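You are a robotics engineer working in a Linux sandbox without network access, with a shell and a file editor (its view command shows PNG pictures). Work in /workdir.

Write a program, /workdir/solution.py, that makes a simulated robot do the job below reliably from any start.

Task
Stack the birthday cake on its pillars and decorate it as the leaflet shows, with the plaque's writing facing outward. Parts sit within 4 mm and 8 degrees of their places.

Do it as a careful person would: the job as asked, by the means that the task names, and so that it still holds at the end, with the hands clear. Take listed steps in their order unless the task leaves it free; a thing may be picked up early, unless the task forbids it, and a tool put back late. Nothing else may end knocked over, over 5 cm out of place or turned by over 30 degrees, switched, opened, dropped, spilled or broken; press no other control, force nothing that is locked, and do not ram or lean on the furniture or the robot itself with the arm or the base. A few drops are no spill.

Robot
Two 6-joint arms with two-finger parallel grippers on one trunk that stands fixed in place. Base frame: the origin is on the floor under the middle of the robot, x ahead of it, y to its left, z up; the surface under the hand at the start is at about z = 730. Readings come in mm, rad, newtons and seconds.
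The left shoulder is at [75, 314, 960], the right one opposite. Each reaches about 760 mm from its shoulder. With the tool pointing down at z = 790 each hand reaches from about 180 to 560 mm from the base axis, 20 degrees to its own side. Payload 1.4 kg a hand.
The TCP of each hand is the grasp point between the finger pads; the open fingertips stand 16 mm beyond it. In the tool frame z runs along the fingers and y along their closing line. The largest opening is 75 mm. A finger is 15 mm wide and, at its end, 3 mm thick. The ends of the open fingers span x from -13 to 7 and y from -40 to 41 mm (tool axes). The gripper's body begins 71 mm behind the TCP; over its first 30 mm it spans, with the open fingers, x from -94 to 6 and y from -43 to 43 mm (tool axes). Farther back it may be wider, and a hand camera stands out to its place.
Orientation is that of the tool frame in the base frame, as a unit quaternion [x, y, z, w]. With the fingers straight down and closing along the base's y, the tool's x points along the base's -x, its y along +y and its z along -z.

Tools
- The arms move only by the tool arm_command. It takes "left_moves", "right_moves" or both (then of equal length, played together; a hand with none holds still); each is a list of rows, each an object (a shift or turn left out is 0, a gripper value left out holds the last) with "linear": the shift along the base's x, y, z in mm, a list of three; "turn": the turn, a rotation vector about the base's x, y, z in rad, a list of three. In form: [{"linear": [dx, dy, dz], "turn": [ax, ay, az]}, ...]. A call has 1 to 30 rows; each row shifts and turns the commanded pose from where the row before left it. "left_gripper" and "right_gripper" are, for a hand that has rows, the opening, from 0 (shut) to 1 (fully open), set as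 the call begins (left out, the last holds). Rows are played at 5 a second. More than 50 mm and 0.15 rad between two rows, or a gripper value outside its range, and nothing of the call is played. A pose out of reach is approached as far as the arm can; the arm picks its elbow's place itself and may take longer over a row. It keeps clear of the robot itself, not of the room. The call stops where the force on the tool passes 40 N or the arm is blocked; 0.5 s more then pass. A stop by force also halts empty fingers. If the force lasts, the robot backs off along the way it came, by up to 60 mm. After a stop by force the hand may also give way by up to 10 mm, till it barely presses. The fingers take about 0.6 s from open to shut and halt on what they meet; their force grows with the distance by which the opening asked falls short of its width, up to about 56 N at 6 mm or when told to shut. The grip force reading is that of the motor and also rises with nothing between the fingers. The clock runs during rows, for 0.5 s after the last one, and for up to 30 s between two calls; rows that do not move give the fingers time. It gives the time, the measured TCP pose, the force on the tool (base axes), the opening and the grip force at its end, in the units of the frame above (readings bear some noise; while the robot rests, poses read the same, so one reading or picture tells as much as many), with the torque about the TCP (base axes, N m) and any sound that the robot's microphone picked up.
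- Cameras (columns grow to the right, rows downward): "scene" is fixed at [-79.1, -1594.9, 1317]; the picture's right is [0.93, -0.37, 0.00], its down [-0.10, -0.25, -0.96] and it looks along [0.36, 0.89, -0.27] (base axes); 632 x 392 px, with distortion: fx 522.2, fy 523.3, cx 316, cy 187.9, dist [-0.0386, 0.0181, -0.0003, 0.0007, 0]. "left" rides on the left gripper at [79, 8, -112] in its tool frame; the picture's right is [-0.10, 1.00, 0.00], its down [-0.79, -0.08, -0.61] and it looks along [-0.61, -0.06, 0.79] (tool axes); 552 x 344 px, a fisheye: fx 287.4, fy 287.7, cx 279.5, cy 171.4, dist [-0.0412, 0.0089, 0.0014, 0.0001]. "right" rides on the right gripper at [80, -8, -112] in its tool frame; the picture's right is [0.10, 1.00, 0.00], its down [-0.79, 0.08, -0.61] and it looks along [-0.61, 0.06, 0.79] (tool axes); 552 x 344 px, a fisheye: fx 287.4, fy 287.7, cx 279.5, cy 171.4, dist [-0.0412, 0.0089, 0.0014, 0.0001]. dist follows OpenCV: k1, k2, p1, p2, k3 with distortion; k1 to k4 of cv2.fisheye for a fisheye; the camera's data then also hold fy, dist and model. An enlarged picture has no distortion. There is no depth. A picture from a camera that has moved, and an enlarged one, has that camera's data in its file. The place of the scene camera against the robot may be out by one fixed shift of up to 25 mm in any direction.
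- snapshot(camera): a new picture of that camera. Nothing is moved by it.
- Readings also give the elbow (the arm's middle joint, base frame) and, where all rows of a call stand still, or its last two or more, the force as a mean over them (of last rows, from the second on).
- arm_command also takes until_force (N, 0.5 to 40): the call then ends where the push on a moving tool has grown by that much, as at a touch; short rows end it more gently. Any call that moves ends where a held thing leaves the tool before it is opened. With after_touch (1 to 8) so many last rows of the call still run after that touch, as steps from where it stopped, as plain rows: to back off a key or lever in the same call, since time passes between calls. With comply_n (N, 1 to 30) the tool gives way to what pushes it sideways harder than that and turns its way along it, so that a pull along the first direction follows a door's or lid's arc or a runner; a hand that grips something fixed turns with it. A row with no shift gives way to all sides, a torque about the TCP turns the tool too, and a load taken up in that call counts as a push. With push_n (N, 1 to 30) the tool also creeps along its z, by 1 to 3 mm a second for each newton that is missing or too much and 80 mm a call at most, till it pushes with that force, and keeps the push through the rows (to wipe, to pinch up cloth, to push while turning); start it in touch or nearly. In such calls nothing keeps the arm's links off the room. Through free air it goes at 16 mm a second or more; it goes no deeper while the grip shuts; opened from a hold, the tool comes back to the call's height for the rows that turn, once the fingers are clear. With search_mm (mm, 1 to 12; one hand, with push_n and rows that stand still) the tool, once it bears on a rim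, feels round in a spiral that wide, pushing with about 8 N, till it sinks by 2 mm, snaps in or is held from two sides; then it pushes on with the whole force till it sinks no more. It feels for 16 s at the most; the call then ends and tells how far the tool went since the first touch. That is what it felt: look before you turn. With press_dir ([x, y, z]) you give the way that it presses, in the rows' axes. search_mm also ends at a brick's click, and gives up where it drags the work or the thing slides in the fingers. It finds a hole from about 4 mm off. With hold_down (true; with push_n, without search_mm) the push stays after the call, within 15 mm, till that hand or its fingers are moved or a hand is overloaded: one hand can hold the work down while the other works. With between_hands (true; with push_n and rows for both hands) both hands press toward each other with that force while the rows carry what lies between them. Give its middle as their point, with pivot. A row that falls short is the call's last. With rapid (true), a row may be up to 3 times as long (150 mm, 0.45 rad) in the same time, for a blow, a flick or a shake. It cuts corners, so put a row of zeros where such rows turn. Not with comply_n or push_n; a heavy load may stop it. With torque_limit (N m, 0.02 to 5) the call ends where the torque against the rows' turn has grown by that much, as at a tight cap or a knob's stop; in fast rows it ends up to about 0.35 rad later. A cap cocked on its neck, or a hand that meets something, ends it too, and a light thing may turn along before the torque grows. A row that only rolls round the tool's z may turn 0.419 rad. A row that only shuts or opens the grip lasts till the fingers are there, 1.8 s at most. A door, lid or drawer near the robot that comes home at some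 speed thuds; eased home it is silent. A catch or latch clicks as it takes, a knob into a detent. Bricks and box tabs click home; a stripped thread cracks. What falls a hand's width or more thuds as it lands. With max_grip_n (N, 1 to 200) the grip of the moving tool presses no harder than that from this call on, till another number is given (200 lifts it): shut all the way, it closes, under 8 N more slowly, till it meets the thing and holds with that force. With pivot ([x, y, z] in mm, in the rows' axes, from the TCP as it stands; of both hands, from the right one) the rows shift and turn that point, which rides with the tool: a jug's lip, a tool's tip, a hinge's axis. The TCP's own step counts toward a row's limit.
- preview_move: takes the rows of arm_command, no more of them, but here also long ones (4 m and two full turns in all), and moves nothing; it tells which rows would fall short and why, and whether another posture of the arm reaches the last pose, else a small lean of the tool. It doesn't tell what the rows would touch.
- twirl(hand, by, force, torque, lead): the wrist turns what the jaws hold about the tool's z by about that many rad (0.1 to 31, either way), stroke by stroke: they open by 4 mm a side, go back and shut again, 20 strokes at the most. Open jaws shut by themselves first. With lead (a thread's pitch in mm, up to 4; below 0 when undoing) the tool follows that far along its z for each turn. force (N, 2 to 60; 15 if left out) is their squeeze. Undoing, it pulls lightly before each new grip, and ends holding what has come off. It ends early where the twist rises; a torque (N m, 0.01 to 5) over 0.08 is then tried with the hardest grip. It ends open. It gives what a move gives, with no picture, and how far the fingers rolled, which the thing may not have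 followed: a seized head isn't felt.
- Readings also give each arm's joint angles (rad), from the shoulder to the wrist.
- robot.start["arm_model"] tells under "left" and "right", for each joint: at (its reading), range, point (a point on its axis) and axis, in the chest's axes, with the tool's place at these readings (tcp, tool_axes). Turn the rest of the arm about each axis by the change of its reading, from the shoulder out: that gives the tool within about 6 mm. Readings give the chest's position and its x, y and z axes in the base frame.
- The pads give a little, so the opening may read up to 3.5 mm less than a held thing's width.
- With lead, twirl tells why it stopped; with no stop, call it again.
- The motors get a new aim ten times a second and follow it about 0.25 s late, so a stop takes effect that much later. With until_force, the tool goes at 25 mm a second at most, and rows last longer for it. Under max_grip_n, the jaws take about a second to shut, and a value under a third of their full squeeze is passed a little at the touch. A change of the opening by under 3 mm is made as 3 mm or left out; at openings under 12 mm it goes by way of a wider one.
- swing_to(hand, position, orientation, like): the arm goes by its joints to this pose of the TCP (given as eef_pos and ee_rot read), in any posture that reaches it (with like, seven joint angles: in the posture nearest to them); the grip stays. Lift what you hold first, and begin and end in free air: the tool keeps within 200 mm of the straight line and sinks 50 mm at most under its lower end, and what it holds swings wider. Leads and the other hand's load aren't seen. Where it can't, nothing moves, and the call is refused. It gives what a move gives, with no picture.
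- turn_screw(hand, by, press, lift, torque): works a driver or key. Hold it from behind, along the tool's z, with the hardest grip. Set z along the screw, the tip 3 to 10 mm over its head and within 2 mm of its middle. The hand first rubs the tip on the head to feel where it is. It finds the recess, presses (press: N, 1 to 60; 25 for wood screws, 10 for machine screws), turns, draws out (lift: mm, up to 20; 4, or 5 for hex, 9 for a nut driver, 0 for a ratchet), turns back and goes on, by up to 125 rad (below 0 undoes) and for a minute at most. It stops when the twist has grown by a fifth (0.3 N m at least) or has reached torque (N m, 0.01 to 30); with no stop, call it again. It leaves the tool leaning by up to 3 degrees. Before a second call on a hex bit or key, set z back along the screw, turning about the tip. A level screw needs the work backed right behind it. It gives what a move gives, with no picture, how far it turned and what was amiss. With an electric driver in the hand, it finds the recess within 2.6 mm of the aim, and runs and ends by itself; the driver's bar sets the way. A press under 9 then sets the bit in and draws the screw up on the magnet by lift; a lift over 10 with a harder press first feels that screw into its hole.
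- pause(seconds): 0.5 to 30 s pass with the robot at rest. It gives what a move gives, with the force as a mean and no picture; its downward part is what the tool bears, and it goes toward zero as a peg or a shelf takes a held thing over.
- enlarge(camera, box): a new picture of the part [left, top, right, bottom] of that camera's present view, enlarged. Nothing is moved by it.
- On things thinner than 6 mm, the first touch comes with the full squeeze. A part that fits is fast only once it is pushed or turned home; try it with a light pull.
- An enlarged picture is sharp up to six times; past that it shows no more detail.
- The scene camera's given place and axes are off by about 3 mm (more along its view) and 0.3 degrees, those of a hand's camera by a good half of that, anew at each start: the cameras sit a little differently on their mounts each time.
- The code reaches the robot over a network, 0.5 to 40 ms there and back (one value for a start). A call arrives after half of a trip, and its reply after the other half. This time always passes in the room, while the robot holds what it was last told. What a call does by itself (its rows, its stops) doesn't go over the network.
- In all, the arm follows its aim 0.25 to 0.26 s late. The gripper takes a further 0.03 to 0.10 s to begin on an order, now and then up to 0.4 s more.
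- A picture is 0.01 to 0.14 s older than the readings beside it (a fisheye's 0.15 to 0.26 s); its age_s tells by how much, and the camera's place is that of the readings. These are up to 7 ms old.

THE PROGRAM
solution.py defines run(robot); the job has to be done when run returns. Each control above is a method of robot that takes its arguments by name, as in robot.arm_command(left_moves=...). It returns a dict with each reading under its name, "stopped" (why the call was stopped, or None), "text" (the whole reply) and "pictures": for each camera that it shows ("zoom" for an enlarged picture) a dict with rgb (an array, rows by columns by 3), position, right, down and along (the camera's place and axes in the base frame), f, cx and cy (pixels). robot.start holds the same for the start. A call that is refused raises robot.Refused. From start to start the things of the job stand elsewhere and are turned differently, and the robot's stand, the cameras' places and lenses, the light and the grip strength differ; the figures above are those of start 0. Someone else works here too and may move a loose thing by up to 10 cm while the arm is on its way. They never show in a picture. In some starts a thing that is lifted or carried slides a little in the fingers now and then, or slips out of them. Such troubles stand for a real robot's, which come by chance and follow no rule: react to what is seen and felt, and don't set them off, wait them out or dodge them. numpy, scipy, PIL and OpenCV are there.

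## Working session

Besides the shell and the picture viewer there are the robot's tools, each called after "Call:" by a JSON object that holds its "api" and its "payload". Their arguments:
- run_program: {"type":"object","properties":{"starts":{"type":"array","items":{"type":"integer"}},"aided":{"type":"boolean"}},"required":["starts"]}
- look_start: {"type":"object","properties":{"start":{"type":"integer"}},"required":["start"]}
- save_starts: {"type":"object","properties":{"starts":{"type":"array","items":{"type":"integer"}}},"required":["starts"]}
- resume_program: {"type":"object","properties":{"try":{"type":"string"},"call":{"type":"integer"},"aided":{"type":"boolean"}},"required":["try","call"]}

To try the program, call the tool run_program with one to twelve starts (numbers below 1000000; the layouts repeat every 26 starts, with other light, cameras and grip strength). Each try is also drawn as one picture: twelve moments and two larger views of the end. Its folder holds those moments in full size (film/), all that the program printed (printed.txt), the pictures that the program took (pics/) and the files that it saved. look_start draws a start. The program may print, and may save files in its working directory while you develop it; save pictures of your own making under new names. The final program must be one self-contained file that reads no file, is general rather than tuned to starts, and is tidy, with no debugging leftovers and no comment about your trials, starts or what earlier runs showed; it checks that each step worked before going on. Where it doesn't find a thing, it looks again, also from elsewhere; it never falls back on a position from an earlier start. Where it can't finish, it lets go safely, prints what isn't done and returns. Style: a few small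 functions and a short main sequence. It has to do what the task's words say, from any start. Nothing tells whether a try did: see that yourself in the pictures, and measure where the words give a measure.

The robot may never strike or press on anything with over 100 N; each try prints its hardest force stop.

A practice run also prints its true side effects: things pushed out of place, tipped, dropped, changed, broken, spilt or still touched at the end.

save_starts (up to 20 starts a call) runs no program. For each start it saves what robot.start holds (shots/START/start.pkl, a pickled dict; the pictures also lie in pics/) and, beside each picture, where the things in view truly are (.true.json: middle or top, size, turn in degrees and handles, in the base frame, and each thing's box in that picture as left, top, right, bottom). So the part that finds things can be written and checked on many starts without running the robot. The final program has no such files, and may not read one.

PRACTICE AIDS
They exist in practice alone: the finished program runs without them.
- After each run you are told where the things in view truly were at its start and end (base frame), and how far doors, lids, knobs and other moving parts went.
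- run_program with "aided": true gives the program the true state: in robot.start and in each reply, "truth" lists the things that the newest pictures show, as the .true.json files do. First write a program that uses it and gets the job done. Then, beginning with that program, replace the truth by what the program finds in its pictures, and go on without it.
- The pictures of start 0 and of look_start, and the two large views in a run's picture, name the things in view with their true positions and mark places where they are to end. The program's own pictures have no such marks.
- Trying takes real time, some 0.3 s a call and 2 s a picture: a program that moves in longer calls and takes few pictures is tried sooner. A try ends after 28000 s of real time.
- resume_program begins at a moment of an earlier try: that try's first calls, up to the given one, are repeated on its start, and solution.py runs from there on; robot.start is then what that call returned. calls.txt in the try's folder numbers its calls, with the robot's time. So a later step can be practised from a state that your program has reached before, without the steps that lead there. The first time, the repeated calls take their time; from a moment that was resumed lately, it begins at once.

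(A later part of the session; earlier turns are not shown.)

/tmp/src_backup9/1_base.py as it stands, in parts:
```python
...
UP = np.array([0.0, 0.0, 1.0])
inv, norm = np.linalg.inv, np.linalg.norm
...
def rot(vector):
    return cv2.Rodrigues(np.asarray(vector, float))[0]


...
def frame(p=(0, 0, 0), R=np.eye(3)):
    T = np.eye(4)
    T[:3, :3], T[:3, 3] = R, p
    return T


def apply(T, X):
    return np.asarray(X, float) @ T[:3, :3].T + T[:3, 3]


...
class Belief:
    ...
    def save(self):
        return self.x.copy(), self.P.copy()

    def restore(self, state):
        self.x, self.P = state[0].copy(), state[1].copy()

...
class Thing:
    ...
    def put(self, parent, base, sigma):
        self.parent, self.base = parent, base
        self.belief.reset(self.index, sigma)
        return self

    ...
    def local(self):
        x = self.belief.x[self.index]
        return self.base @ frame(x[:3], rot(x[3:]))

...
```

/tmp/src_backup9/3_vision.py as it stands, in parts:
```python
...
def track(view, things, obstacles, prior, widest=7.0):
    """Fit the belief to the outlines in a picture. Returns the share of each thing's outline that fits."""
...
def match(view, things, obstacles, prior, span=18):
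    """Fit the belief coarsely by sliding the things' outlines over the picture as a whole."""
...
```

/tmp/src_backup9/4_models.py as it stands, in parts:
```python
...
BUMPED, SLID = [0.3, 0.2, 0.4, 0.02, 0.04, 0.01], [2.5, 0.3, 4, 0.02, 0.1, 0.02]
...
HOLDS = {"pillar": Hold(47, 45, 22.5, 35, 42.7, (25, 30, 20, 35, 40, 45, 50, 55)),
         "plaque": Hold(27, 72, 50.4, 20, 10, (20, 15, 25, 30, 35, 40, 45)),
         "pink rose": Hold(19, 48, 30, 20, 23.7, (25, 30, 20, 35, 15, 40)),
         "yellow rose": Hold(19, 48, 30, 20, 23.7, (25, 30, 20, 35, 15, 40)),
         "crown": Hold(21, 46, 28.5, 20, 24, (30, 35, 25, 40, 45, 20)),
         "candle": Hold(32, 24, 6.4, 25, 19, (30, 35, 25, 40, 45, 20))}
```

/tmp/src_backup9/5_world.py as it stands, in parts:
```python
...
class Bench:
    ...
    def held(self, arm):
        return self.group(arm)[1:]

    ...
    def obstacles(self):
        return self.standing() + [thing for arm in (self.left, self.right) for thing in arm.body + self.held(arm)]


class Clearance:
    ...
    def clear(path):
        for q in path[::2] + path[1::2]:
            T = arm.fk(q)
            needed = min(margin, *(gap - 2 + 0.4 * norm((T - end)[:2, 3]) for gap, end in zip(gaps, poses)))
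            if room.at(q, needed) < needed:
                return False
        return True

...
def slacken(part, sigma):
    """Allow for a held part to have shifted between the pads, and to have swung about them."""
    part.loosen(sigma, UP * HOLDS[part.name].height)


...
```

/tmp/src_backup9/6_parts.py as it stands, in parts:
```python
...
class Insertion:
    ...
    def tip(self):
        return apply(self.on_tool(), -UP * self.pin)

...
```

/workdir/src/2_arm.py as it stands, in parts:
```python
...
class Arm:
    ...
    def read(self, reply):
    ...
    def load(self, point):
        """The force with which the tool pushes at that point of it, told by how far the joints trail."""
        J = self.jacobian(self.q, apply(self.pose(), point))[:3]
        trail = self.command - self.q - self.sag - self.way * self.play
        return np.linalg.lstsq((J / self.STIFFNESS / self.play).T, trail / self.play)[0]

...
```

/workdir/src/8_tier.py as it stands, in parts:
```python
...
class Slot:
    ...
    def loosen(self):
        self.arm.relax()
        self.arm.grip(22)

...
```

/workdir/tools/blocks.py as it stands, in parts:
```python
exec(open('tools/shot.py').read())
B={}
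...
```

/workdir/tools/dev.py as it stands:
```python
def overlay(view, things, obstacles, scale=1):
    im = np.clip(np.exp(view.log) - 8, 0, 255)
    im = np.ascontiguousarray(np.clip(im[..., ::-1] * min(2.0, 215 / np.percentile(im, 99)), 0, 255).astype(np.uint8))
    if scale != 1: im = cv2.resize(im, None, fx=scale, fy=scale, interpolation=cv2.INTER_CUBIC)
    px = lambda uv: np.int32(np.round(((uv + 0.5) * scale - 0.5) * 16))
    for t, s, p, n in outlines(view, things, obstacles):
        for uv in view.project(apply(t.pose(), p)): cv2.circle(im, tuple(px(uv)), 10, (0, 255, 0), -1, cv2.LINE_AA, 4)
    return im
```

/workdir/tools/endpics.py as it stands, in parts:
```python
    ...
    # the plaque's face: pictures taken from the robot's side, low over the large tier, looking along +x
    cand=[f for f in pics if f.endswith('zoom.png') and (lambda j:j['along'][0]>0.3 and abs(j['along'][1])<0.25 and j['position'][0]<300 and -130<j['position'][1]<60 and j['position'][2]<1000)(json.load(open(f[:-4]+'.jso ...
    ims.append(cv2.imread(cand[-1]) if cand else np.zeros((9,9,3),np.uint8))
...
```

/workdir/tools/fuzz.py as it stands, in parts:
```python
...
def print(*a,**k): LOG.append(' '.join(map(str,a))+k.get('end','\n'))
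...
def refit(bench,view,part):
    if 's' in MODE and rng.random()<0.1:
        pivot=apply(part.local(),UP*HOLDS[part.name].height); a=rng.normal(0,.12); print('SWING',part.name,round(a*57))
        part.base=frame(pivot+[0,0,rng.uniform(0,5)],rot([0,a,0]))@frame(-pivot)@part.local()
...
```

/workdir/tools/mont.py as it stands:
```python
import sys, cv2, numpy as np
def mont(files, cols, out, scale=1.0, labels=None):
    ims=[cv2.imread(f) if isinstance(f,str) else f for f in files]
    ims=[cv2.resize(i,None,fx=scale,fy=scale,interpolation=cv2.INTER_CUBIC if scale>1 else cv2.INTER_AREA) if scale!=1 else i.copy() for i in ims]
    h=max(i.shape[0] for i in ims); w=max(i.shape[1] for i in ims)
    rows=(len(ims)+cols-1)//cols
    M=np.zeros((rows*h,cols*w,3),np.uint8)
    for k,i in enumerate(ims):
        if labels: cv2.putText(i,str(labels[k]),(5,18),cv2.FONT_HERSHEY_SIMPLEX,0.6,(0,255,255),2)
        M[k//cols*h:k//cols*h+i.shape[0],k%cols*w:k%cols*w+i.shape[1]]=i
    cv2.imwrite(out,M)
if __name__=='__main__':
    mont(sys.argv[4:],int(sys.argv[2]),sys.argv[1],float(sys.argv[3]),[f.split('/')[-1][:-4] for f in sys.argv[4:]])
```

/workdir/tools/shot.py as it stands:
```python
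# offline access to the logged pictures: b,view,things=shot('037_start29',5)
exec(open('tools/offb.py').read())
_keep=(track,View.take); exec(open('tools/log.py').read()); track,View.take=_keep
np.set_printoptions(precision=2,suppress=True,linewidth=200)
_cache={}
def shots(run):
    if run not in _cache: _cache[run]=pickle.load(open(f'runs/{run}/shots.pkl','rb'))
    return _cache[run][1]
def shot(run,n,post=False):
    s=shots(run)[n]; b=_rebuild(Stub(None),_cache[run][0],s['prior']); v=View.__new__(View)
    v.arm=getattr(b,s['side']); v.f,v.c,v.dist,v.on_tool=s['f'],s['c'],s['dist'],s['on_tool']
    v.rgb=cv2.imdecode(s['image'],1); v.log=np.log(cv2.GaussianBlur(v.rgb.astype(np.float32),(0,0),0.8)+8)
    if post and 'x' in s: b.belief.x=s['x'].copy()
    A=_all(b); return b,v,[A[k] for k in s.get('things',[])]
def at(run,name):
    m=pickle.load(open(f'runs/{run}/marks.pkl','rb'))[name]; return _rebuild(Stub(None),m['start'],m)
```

View /tmp/m1.png

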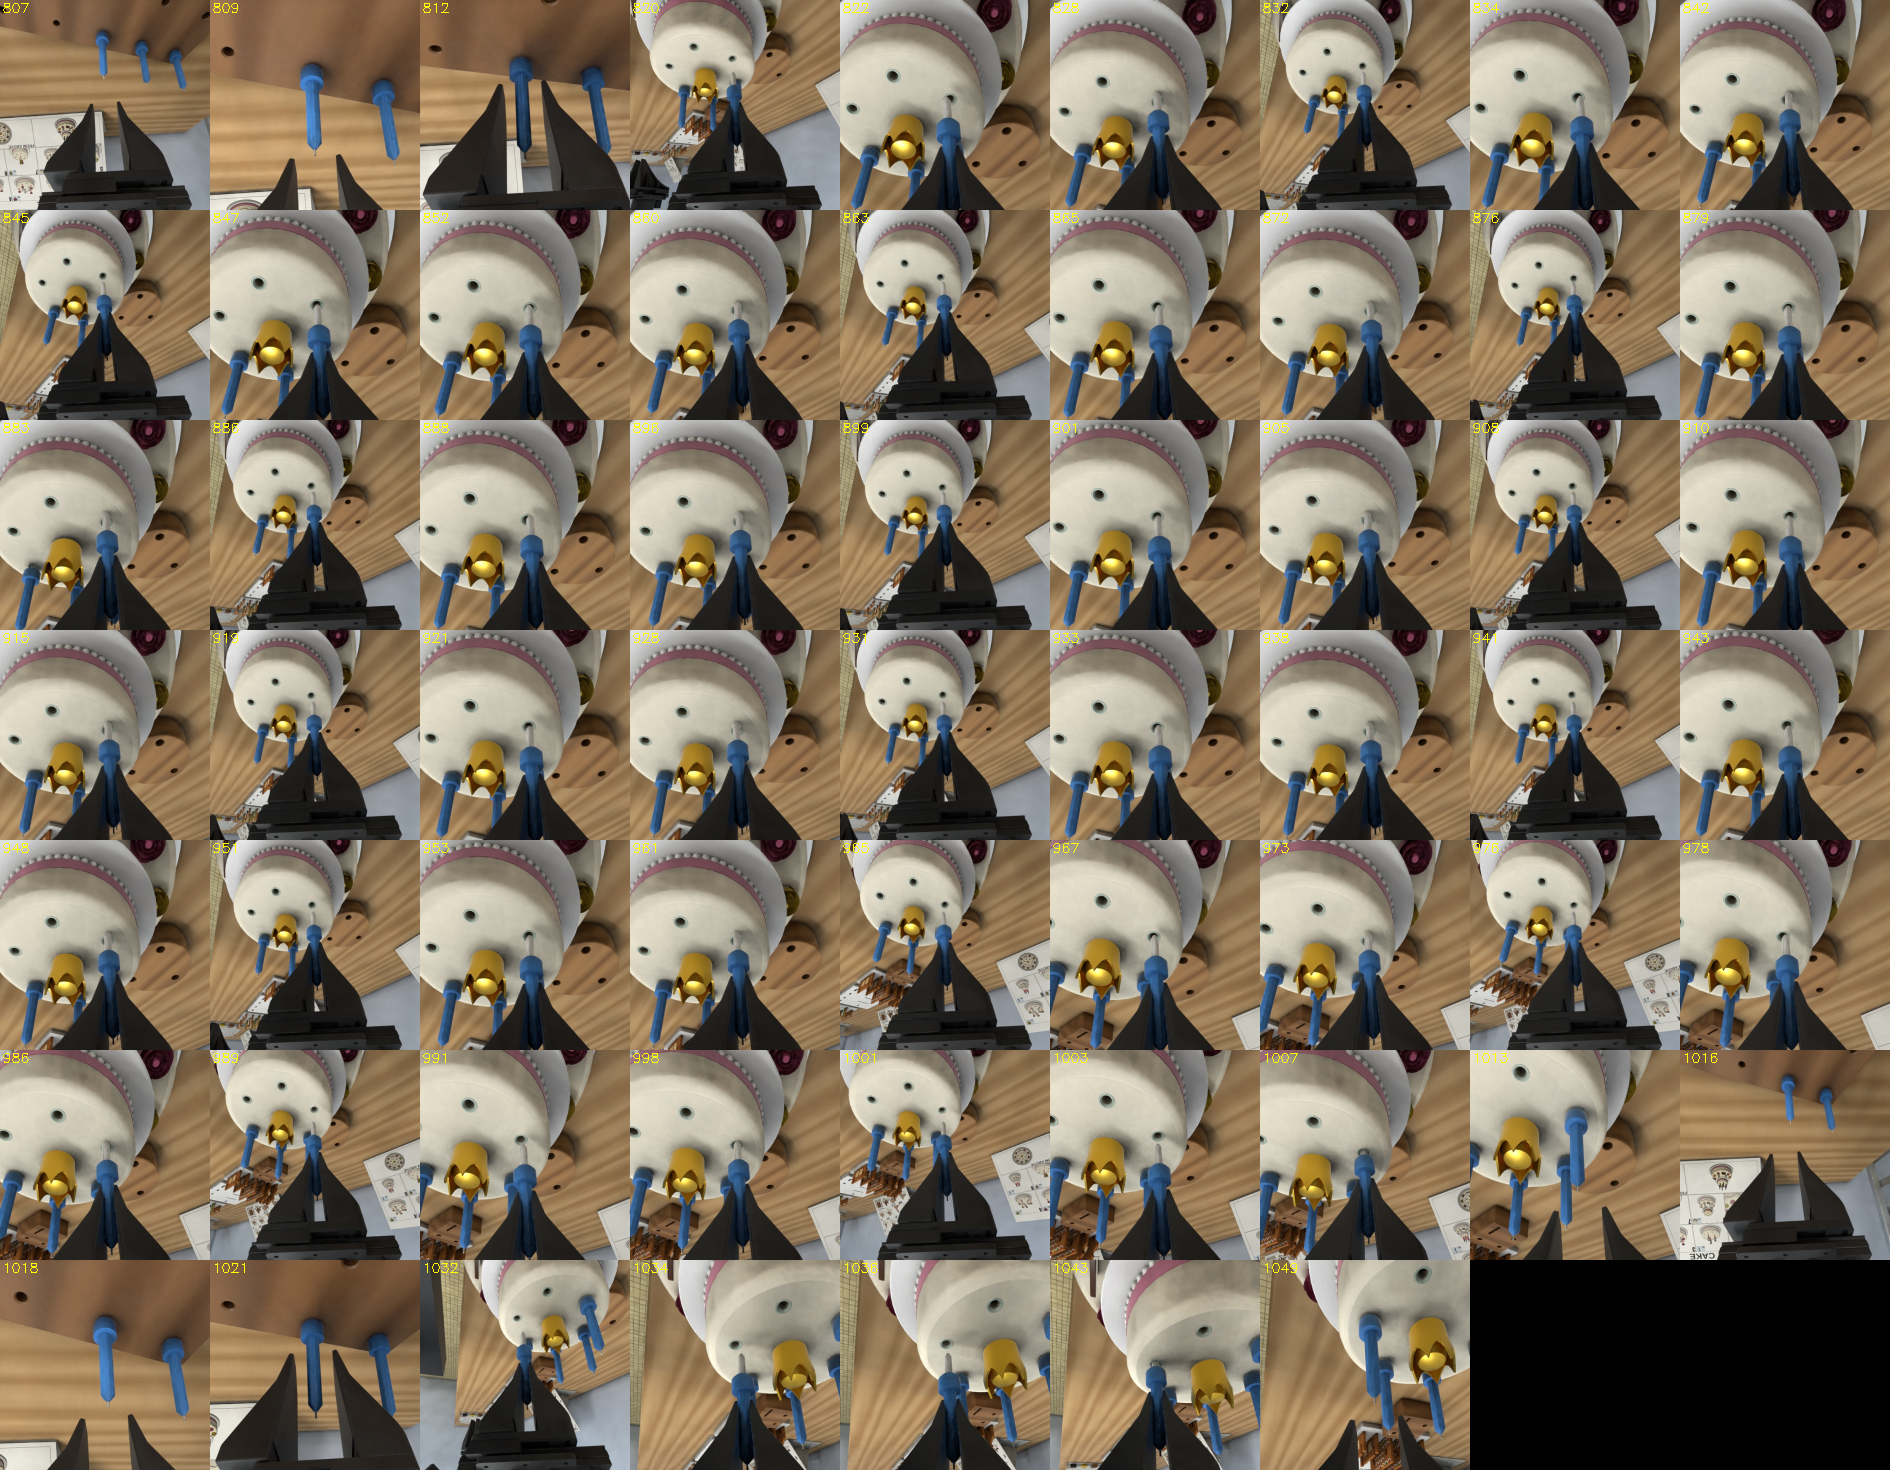

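```bash
cd /workdir; cat > /tmp/t6.py <<'E'
import glob,json,numpy as np,cv2,sys
d='runs/053_start151/pics/'
ims=[]
for n in (822,828,834,842,852,860,879,883,901,905,967,973,991,998,1003,1007):
    im=cv2.imread(f'{d}{n:03d}_zoom.png'); j=json.load(open(f'{d}{n:03d}_zoom.json')); print(n,im.shape,np.round(j['position'],1),np.round(j['along'],3),round(j['f']))
    h=im.shape[0]; c=im[int(h*.35):int(h*.8),int(h*.3):int(h*.75)]
    c=cv2.resize(np.clip(c*min(2.2,235/np.percentile(c,99)),0,255).astype(np.uint8),(440,440),interpolation=cv2.INTER_CUBIC); cv2.putText(c,str(n),(4,20),0,0.7,(0,0,255),2); ims.append(c)
cv2.imwrite('/tmp/m1.png',np.vstack([np.hstack(ims[i:i+4]) for i in range(0,16,4)]))
E
python3 /tmp/t6.py; cat runs/053_start151/pics/822_zoom.json
```

```text
822 (552, 552, 3) [ 260.1   50.1 1096.6] [ 0.464 -0.641 -0.611] 632
828 (552, 552, 3) [ 258.7   54.6 1077.6] [ 0.478 -0.657 -0.582] 574
834 (552, 552, 3) [ 259.7   53.6 1091.9] [ 0.484 -0.659 -0.576] 618
842 (552, 552, 3) [ 259.4   54.8 1075.9] [ 0.48  -0.666 -0.571] 565
852 (552, 552, 3) [ 259.4   53.  1090.1] [ 0.478 -0.657 -0.582] 605
860 (552, 552, 3) [ 257.4   56.6 1074. ] [ 0.486 -0.672 -0.559] 565
879 (552, 552, 3) [ 256.5   57.2 1088.5] [ 0.489 -0.677 -0.55 ] 618
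883 (552, 552, 3) [ 254.    59.8 1073.2] [ 0.496 -0.68  -0.539] 574
901 (552, 552, 3) [ 253.5   56.9 1087.4] [ 0.5   -0.681 -0.535] 618
905 (552, 552, 3) [ 252.4   58.3 1072.3] [ 0.502 -0.682 -0.531] 571
967 (552, 552, 3) [ 230.8   43.1 1082.7] [ 0.673 -0.546 -0.5  ] 618
973 (552, 552, 3) [ 228.9   45.5 1067.1] [ 0.677 -0.552 -0.488] 574
991 (552, 552, 3) [ 227.    46.5 1076. ] [ 0.7   -0.565 -0.437] 605
998 (552, 552, 3) [ 226.4   46.6 1061.1] [ 0.699 -0.566 -0.438] 565
1003 (552, 552, 3) [ 223.2   46.7 1070.4] [ 0.726 -0.566 -0.391] 599
1007 (552, 552, 3) [ 224.2   44.8 1049.3] [ 0.72  -0.565 -0.403] 538
{"position": [260.1, 50.1, 1096.6], "right": [0.82, 0.5719, 0.0229], "down": [0.3347, -0.5115, 0.7914], "along": [0.4644, -0.6413, -0.6108], "f": 631.8, "cx": 286.4, "cy": 470.5, "age_s": 0.163}
```

View /tmp/m1.png

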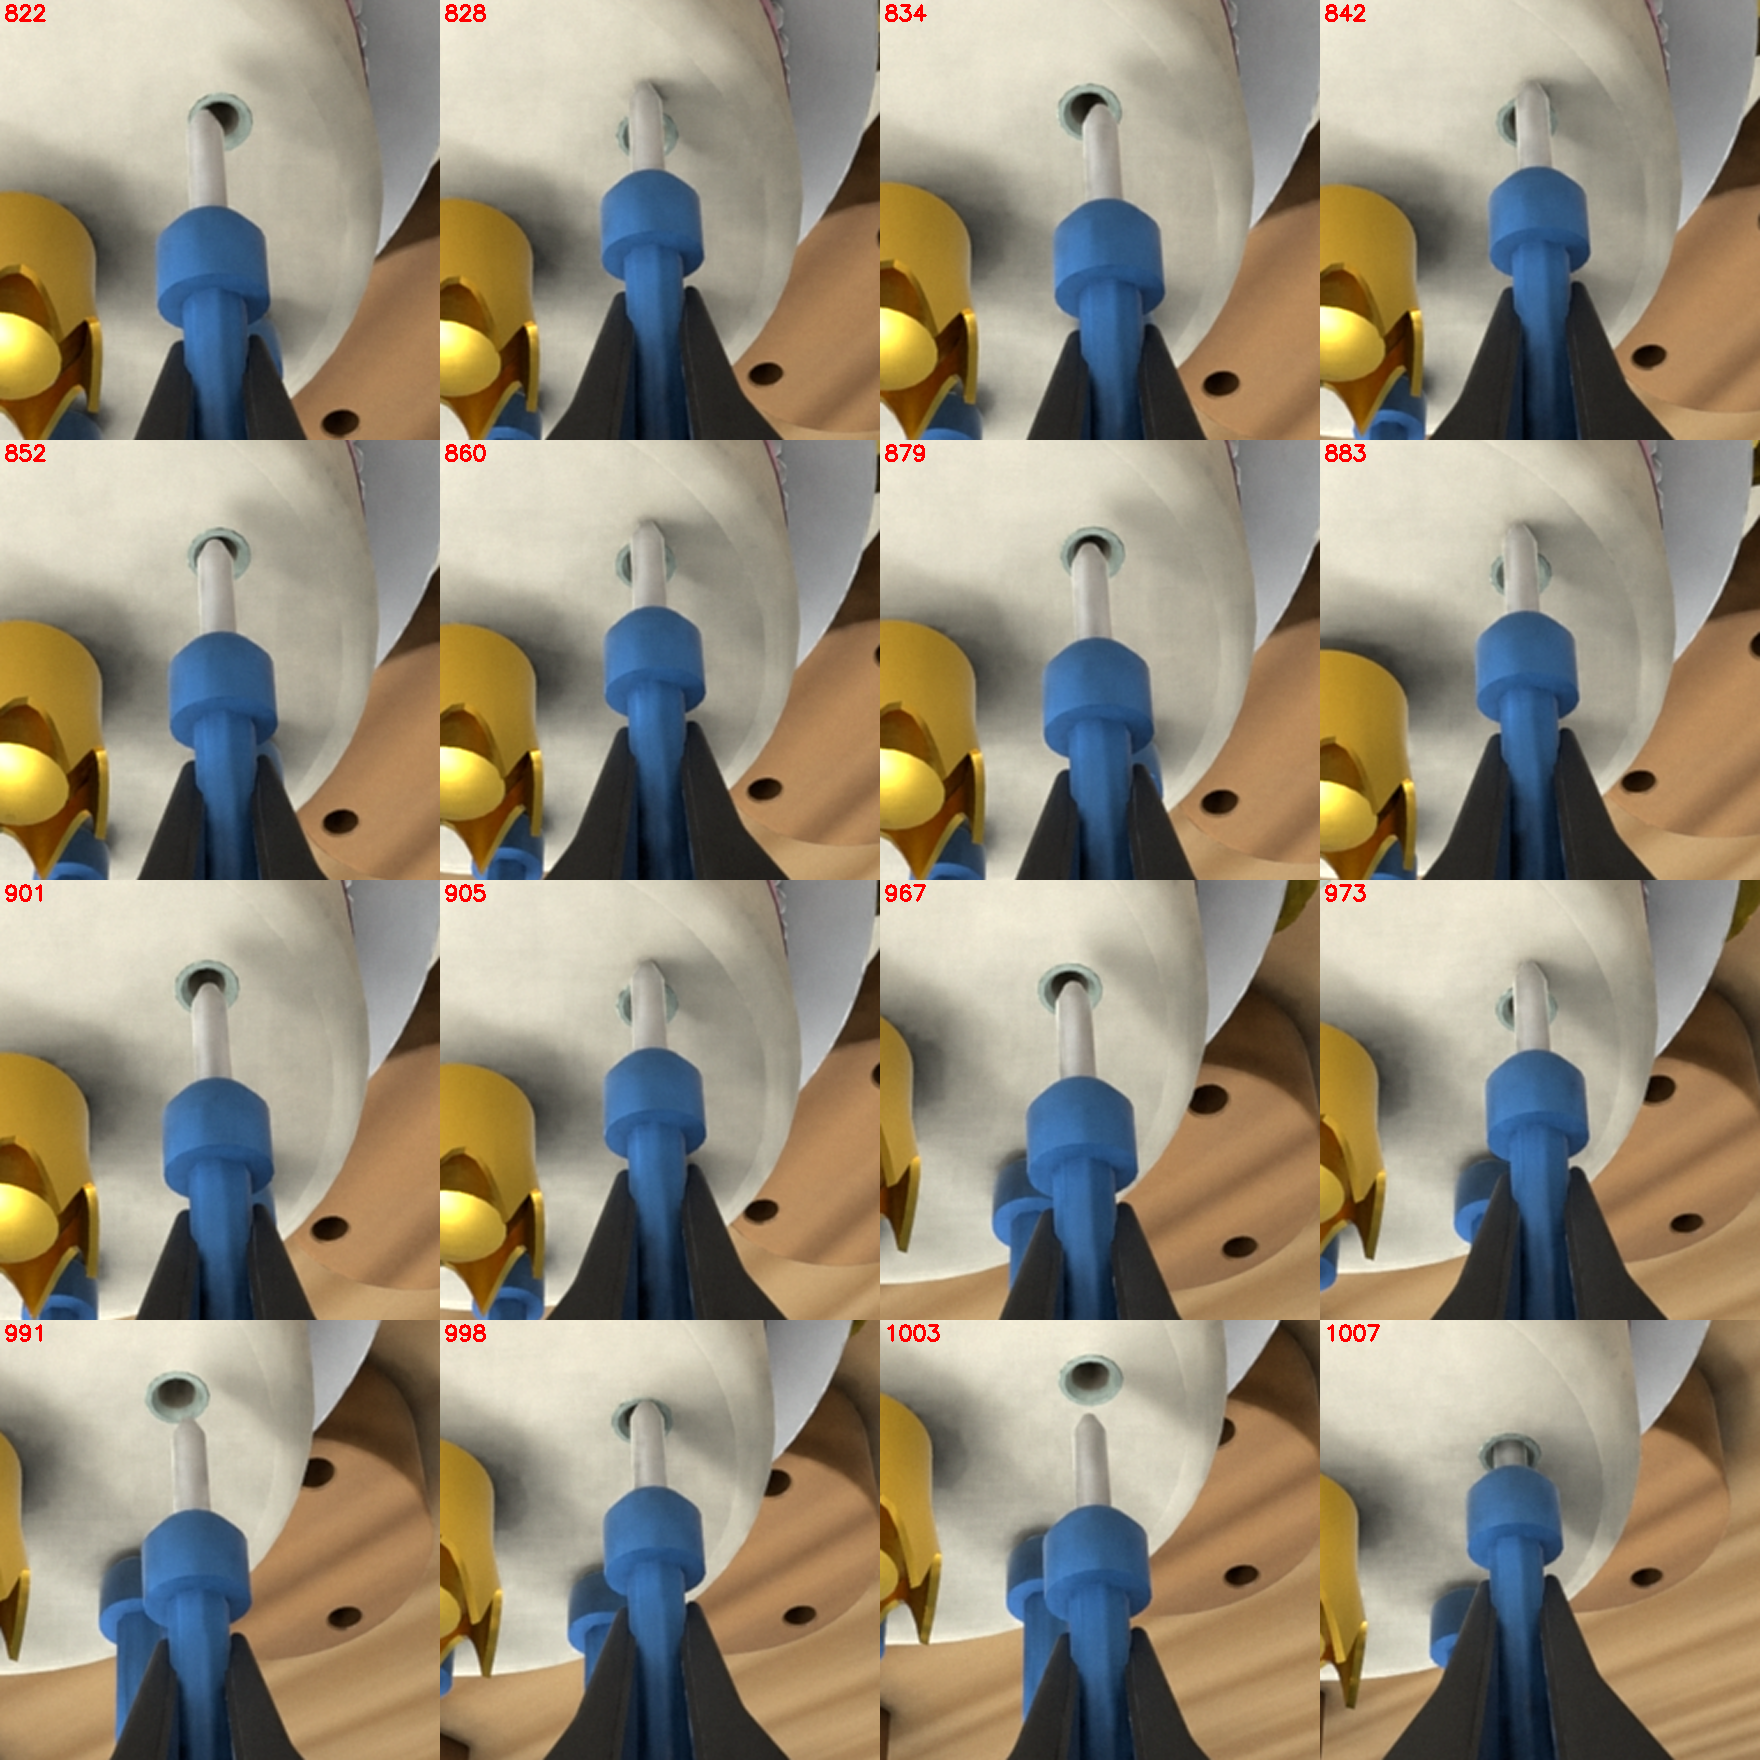

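```bash
cd /workdir; awk '/^STEP candle 4/,/^STEP candle 5/' runs/051_start117/log.txt | cut -c1-250; cat tools/offb.py | head -40; python3 tools/mont.py /tmp/m.png 4 0.85 runs/053_start151/pics/{724,756,790,820,812,832,976,989}_zoom.png
```

```text
STEP candle 4
  choose candle [ 12.   30.    0.1 -50.1]
[180][181] fit 0.88[182] fit 0.91  grasp err [0.7 0.2 0.6] width 6.5 cam [ 1.9 -1.3 -0.4]
[183][183][183][183][183][183][183]  refit [60. 49. 47. 54. 33. 52.] [ 0.3 -0.5  0.   0.8  0.3 -0.4]
[184] fits 0.65 0.97   hover [-0.8  0.7] 8.6 -> [-0.8  0.7] 8.6
   in [-1.4  0.7 -3.3][  0.2   1.2 -13.7][185] fits 0.78 0.97 seen [ -0.1  -0.3 -14.2] [-0.6 -0.2]   down [-0.6 -0.5 -3. ]   pushed [-0.4  0.9 -1.7] [-0.2  0.2 -4.3]
[186]  left 0.7 [-0.  -0.3 -0.6] [0.4 0.3 0. ]
MARK candle_4 1563.0
STEP candle 5
import pickle,time,sys,glob,json
exec(''.join(open(f).read() for f in sorted(glob.glob('src/[1-8]_*.py'))+['tools/dev.py']))
sys.path.insert(0,'tools'); from mont import mont
np.set_printoptions(precision=2,suppress=True,linewidth=200)
class Stub:
    Refused=KeyError
    def __init__(s,start): s.start=start
    def swing_to(s,**k): return s.start
def layout(s):
    """bench with the true layout"""
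    d=pickle.load(open(f'shots/{s}/start.pkl','rb')); b=Bench(Stub(d)); th={}
    for c in ('scene','right','left'):
        for t in json.load(open(f'shots/{s}/pics/000_{c}.true.json'))['things']: th[t['name']]=t
    def put(thing,name,z,local=(0,0,0)):
        t=th[name]; R=rot(UP*np.radians(t['yaw']+90)); thing.put(None,frame(np.r_[t['centre'][:2],z]-R@local,R),[0]*6); b.found.add(thing)
    put(b.cake,'large cake tier',820); put(b.stand,'small cake tier',785); put(b.tray,'gold crown',761.5,(0,-52,0))
    return b

class Fake:
    """ideal robot for dry runs"""
    Refused=KeyError
    def __init__(s,start): s.start=start; s.time=0; s.calls=0
    def swing_to(s,**k): raise KeyError
    def snapshot(s,**k): return {}
    enlarge=pause=snapshot
def dry(s):
    """bench whose arms go exactly where they are told"""
    global look,recognise,View,drive,confirm
    b=layout(s); b.log=[]
    def send(arm,commands,**o):
        for c in commands:
            b.log.append((arm,np.array(c)))
        arm.command=arm.q=np.array(commands[-1]); arm.robot.time+=len(commands)*0.2+0.5
        g=o.get(arm.side+'_gripper')
        if g is not None:
            arm.width=75*g; arm.body[0].base,arm.body[1].base=frame([0,arm.width/2,0]),frame([0,-arm.width/2,0])
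    def drive(plans,**o):
        for arm,c in plans.items(): send(arm,c,**o)
    for a in (b.left,b.right): a.play=np.full(6,1e-9); a.robot=Fake(a.robot.start); a.STIFFNESS=np.full(6,1e12)
    look=lambda bench,arm,things,*a,**k:{t:1.0 for t in things}
```

View /tmp/m.png

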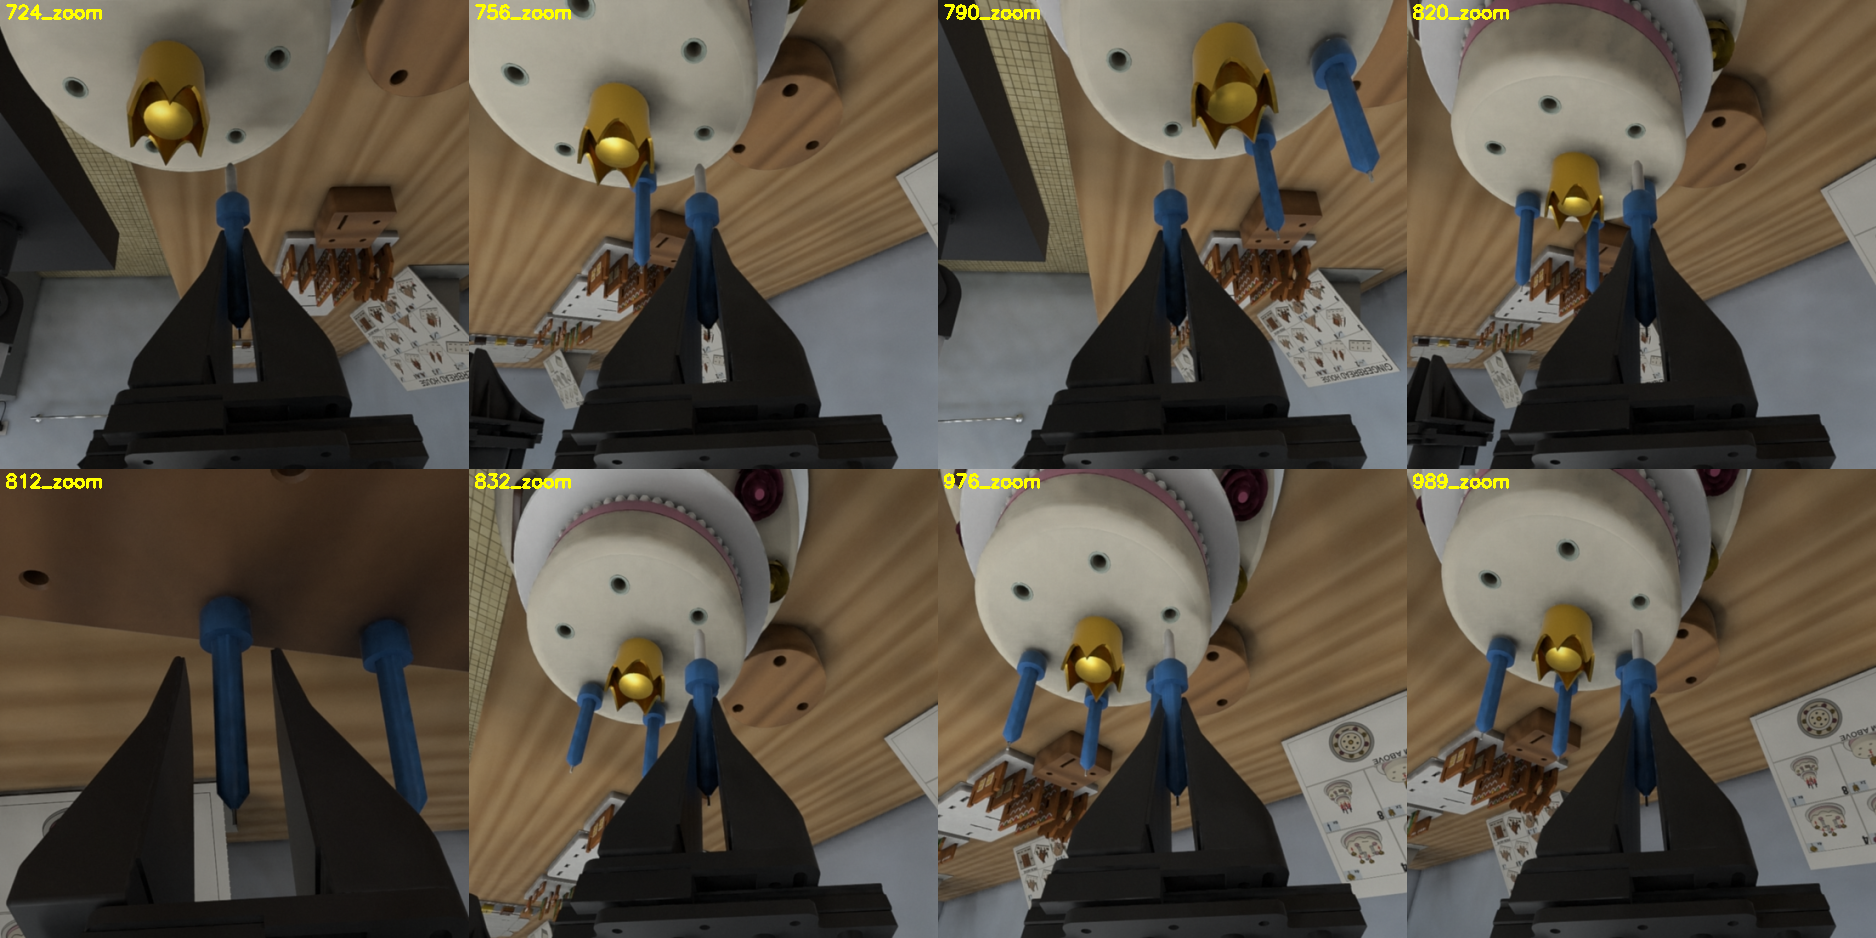

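```bash
cd /workdir; grep -h "refit" runs/051_*/log.txt runs/050_*/log.txt | sed 's/.*refit//' | awk '{print}' | sort | head -5; cat > /tmp/t7.py <<'E'
import re,glob,os,sys,json
exec(open('tools/shot.py').read())
def swap(v,f):
    j=json.load(open(f[:-4]+'.json')); v.rgb=cv2.imread(f)[...,::-1]; v.log=np.log(cv2.GaussianBlur(v.rgb.astype(np.float32),(0,0),0.8)+8)
    v.f=np.array([j['f']]*2); v.c=np.array([j['cx'],j['cy']])
ims=[]
b,v,th=shot('051_start117',183); part=b.held(b.left)[0]; refit(b,v,part); ims.append(overlay(v,[part],b.obstacles(),3))
for n in (724,756,790,820,832):
    b,v,th=shot('051_start117',183); part=b.held(b.left)[0]; swap(v,f'runs/053_start151/pics/{n}_zoom.png'); b.found={b.room}
    b.belief.loosen(b.left.camera.index,[.5]*3+[0]*3)
    refit(b,v,part); ims.append(overlay(v,[part],b.obstacles(),3))
cv2.imwrite('/tmp/m.png',np.hstack([im[480:1280,660:980] for im in ims]))
E
OMP_NUM_THREADS=1 python3 /tmp/t7.py; for k in pillar rose plaque crown candle; do echo $k; cat runs/051_*/log.txt | awk -v k=$k '/^STEP/{s=$0} /refit/&&s~k{sub(/.*refit /,""); print}' | head -12; done
```

```text
 [100.  83.  52.  85.  55.  61.] [-1.3 -0.2 -0.4  0.5 -0.8 -0.2]
 [100.  86.  86.  87.  63.  75.] [-0.6 -0.8 -0.4  0.4 -0.1 -0.2]
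 [100.  86.  87.  86.  48.  31.] [-1.2 -0.4 -0.6  0.6 -0.1 -0.3]
 [100.  89.  54.  87.  45.  59.] [-0.4  0.4 -0.6 -0.2  0.7  0.3]
 [100.  90.  88.  84.  52.  60.] [-0.2  0.3 -0.8 -0.2  0.6 -0. ]
  refit [59. 49. 47. 55. 33. 52.] [ 0.34 -0.48  0.03  0.72  0.27 -0.4 ]
  refit [94. 84. 81. 49. 57. 60.] [ 0.75 -0.09  0.39  0.24  0.23 -0.11]
  refit [87. 80. 67. 67. 55. 22.] [ 0.61 -0.02  0.22  0.06  0.2  -0.01]
  refit [91. 83. 83. 62. 61. 39.] [ 1.94 -0.09 -0.19  0.27  2.12 -0.21]
  refit [57. 49. 48. 33. 30. 36.] [ 2.19 -0.06 -0.3   0.08  2.84 -0.17]
  refit [68. 55. 40. 31. 47. 52.] [ 1.81 -0.06 -0.07  0.07  1.99 -0.15]
pillar
[95. 81. 83. 78. 35. 30.] [-1.   0.3  1.2 -0.3 -1.5  0. ]
[86. 76. 37. 68. 52. 32.] [-0.1 -0.   0.7 -0.  -0.5 -0. ]
[91. 76. 48. 78. 43. 39.] [-0.7  0.3 -0.2 -0.3 -0.2  0.2]
[79. 68. 68. 70. 35. 36.] [-1.3  0.4  1.7 -0.5 -2.   0.3]
[78. 69. 66. 67. 27. 35.] [-0.1 -0.1  0.1  0.1 -0.   0. ]
[76. 65. 38. 60. 32. 35.] [-0.4  0.1 -0.5 -0.2 -0.1  0.2]
[82. 70. 69. 70. 30. 43.] [-1.4  0.5 -0.2 -0.3 -0.6  0. ]
[79. 65. 47. 59. 30. 39.] [ 0.2  0.6 -0.6 -0.4  1.   0.2]
[85. 74. 40. 71. 46. 37.] [-0.5 -0.   0.3  0.1 -0.6  0. ]
[100.  89.  54.  87.  45.  59.] [-0.4  0.4 -0.6 -0.2  0.7  0.3]
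[100.  90.  88.  84.  52.  60.] [-0.2  0.3 -0.8 -0.2  0.6 -0. ]
[96. 91. 51. 76. 46. 43.] [-0.4 -0.4  0.3  0.3 -0.  -0.2]
rose
[111. 100.  62. 100.  64.  79.] [-1.3  0.5 -0.3 -0.3 -1.3  0.1]
[98. 86. 71. 69. 57. 56.] [-1.3 -0.5 -0.6  1.7 -0.1 -0.8]
[98. 88. 62. 80. 60. 82.] [-1.6  0.8  0.9 -0.1 -5.2  0.5]
[105.  95.  61.  83.  55.  60.] [-1.1  0.3 -0.3 -0.7 -1.2  0.2]
[112. 100. 100. 100.  62.  66.] [-0.7 -0.2 -0.6 -0.3  0.2  0.1]
[110. 100.  98.  62.  59.  59.] [-0.7  0.1 -0.3 -0.2 -0.6  0. ]
[102.  89.  57.  89.  58.  70.] [-0.7 -0.1 -0.7  0.6  1.1 -0.2]
[88. 74. 76. 68. 33. 54.] [-1.1  0.8 -0.3 -0.3 -0.8  0.2]
[104.  93.  55.  79.  59.  64.] [ 0.2 -0.3  0.2  0.2  0.1 -0.1]
[104.  88.  60.  79.  59.  59.] [ 0.2 -0.4 -0.3  0.   0.8  0. ]
[112.  99.  55.  97.  51.  86.] [-0.4 -1.1 -0.6  0.3  0.1 -0.1]
[98. 86. 53. 73. 60. 60.] [-0.8  0.5 -0.6 -1.3  0.1  0.3]
plaque
[112. 100. 100. 100.  47.  84.] [-0.9  0.1 -0.5 -0.  -0.3  0.7]
[112. 100. 100.  60.  52.  83.] [-0.6  0.1 -0.1 -0.  -0.2  0.7]
[112. 100. 100. 100.  49.  83.] [-0.3  0.1  0.2  0.  -0.4  0.4]
[112. 100. 100. 100. 100.  86.] [-0.7  0.2  0.1 -0.2 -0.6  0.5]
[112. 100. 100. 100.  37.  83.] [-1.1  0.  -0.1  0.1 -0.7  0.2]
[110. 100. 100. 100.  47.  86.] [-0.8  0.2  0.  -0.2 -0.5  0.3]
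crown
[101.  81.  81.  84.  54.  80.] [-1.9  0.2 -0.3 -0.3 -1.3  0.1]
[101.  93.  91.  92.  59.  82.] [-1.6 -0.3 -0.4  0.3 -0.3 -0.1]
[101.  93.  96.  90.  45.  83.] [-1.4 -0.1 -0.4  0.   0.2  0.1]
[99. 94. 91. 92. 33. 85.] [-0.7 -0.1 -0.3  0.1  0.7  0. ]
[98. 83. 83. 86. 26. 82.] [-1.7  0.4 -0.7 -0.7  0.3  0.5]
[101.  93.  93.  78.  34.  79.] [-1.8 -0.2 -0.7  0.2  0.1 -0.1]
candle
[95. 86. 86. 85. 62. 39.] [-0.5 -0.1 -0.5  0.2  0.3 -0.2]
[95. 84. 84. 85. 69. 44.] [-1.1 -0.4 -0.4  0.8 -0.4 -0.5]
[100.  86.  87.  86.  48.  31.] [-1.2 -0.4 -0.6  0.6 -0.1 -0.3]
[77. 64. 67. 60. 48. 43.] [-0.9 -0.1  0.5  0.2 -1.5 -0.1]
[78. 63. 65. 41. 60. 36.] [-0.9  0.   0.4  0.4 -1.3 -0.1]
[59. 69. 76. 75. 74. 41.] [-3.4  0.4 -1.3  0.2  0.6  0.6]
[97. 90. 88. 87. 70. 48.] [-0.4  0.1 -0.1  0.  -0.2 -0. ]
[97. 84. 88. 85. 88. 60.] [-1.2 -0.6 -0.4  0.6 -0.7 -0.3]
[93. 84. 82. 76. 62. 56.] [ 0.  -0.5 -0.3  0.6  0.2 -0.4]
[74. 64. 66. 30. 42. 54.] [-0.6 -0.5  0.   0.1 -0.8 -0.1]
[85. 75. 74. 43. 42. 57.] [-0.6 -1.   0.1  0.9 -0.8 -0.5]
[81. 71. 74. 71. 61. 51.] [-0.4 -0.6 -0.8  0.5  0.7 -0.2]
```

View /tmp/m.png

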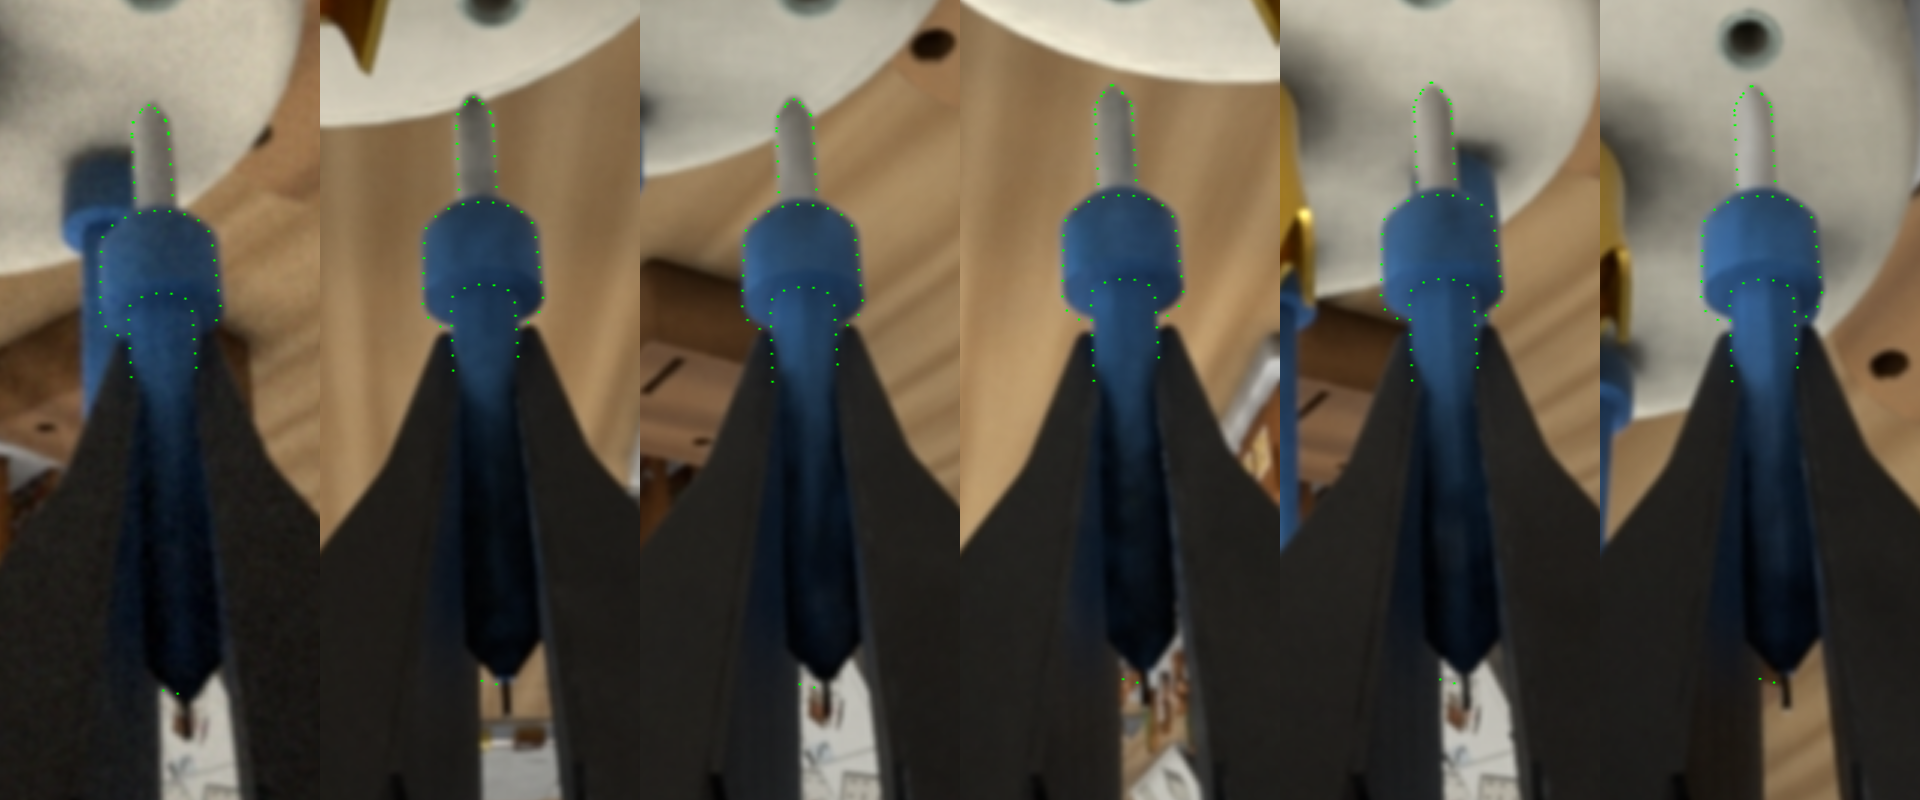

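```bash
cd /workdir; echo "big changes:"; for d in runs/049_* runs/050_* runs/051_*; do awk -v d=$d '/^STEP/{s=$0} /refit/{l=$0; sub(/.*refit /,"",l); n=split(l,a,/\] \[/); gsub(/[\[\]]/,"",a[2]); split(a[2],v," "); if (v[5]>4||v[5]<-4||v[1]>3||v[1]<-3||v[3]>3||v[3]<-3) print d,s,l}' $d/log.txt; done; cat > /tmp/t8.py <<'E'
import re,glob,os,sys,json
exec(open('tools/shot.py').read())
def margins(b,v,part):
    belief,obs,start=b.belief,b.obstacles(),part.local(); pivot=apply(start,UP*HOLDS[part.name].height); state=belief.save()
    slacken(part,BUMPED); f0=track(v,[part],obs,belief.save()).get(part,0); T0=part.local(); tip=lambda T:apply(T,-UP*HOLDS[part.name].pin); out=[]
    for angle in (0,.25,-.25,.5,-.5):
        belief.restore(state); slacken(part.put(v.arm,frame(pivot,rot([0,angle,0]))@frame(-pivot)@start,[0]*6),SLID); prior=belief.save()
        match(v,[part],obs,prior,12); f=track(v,[part],obs,prior).get(part,0); out.append((f,norm(tip(part.local())-tip(T0))))
    return f0,max([f for f,d in out if d>4]+[0])
res=collections.defaultdict(list)
for d in sorted(glob.glob('runs/051_*'))[int(sys.argv[1])::2]:
    run=os.path.basename(d); log=open(d+'/log.txt').read()
    for n in map(int,re.findall(r'\[(\d+)\]  refit',log)):
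        r=[]
        for k in (n,n+1):
            b,v,th=shot(run,k); part=b.held(v.arm)[0]; r+=margins(b,v,part)
        res[part.name.split()[-1]].append(r)
    _cache.clear()
for k,r in res.items():
    r=np.array(r); print(k,len(r),'far: fit',r[:,0].mean().round(2),'margin',np.sort(r[:,0]-r[:,1])[[0,1,2,len(r)//2]],' near: fit',r[:,2].mean().round(2),np.sort(r[:,2]-r[:,3])[[0,1,2,len(r)//2]])
E
export OMP_NUM_THREADS=1; python3 /tmp/t8.py 0 > /tmp/o0 & python3 /tmp/t8.py 1 > /tmp/o1; wait; cat /tmp/o0 /tmp/o1
```

```text
big changes:
runs/049_start100 STEP pink rose 2 [47. 82. 81. 84. 47. 48.] [-6.4 -0.4 -2.2  1.5 -3.7 -1.1]
runs/049_start105 STEP pillar 2 [66. 68. 68. 59. 37. 31.] [-3.2  0.  -2.7 -0.7  1.5 -0.8]
runs/049_start105 STEP pink rose 1 [66. 69. 62. 90. 63. 77.] [ 0.4  0.   7.9  0.3 -9.  -0.2]
runs/049_start108 STEP the plaque [67. 68. 69. 68. 45. 59.] [-0.8  0.1  5.6 -0.1 -1.2  0.4]
runs/050_start100 STEP pink rose 3 [92. 95. 98. 71. 36. 57.] [-4.3  0.7  2.6  0.6  0.6  0.8]
runs/050_start100 STEP yellow rose 4 [70. 87. 33. 52. 30. 60.] [-3.5  0.6  0.7 -0.3 -0.2  0.1]
runs/050_start105 STEP pillar 2 [77. 63. 28. 64. 37. 40.] [-6.9 -0.   1.9 -0.  -8.3 -0.2]
runs/050_start105 STEP yellow rose 4 [37. 72. 71. 52. 39. 55.] [-3.6  0.4 -0.4 -0.   0.1 -0. ]
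runs/051_start109 STEP pink rose 3 [98. 88. 62. 80. 60. 82.] [-1.6  0.8  0.9 -0.1 -5.2  0.5]
runs/051_start109 STEP candle 6 [59. 69. 76. 75. 74. 41.] [-3.4  0.4 -1.3  0.2  0.6  0.6]
runs/051_start128 STEP pink rose 3 [76. 98. 98. 65. 34. 55.] [-3.6  0.   0.2  0.8 -1.  -0.2]
pillar 9 far: fit 0.74 margin [0.06 0.13 0.17 0.23]  near: fit 0.61 [-0.04  0.06  0.08  0.12]
rose 24 far: fit 0.9 margin [-0.01 -0.    0.03  0.23]  near: fit 0.85 [-0.06 -0.03 -0.    0.11]
plaque 3 far: fit 1.0 margin [0.16 0.17 0.17 0.17]  near: fit 1.0 [0.17 0.3  0.3  0.3 ]
crown 3 far: fit 0.87 margin [-0. -0. -0. -0.]  near: fit 0.86 [-0.08  0.    0.12  0.  ]
candle 18 far: fit 0.73 margin [0.03 0.05 0.06 0.17]  near: fit 0.81 [0.05 0.1  0.12 0.22]
pillar 9 far: fit 0.78 margin [0.03 0.03 0.06 0.17]  near: fit 0.68 [-0.18 -0.14  0.03  0.06]
rose 24 far: fit 0.9 margin [0.01 0.09 0.09 0.3 ]  near: fit 0.89 [-0.1  -0.01  0.01  0.09]
plaque 3 far: fit 0.99 margin [0.12 0.14 0.17 0.14]  near: fit 1.0 [0.11 0.14 0.19 0.14]
crown 3 far: fit 0.88 margin [-0.03  0.07  0.09  0.07]  near: fit 0.91 [-0.04  0.02  0.03  0.02]
candle 18 far: fit 0.75 margin [-0.05  0.07  0.07  0.16]  near: fit 0.82 [0.07 0.1  0.11 0.25]
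```

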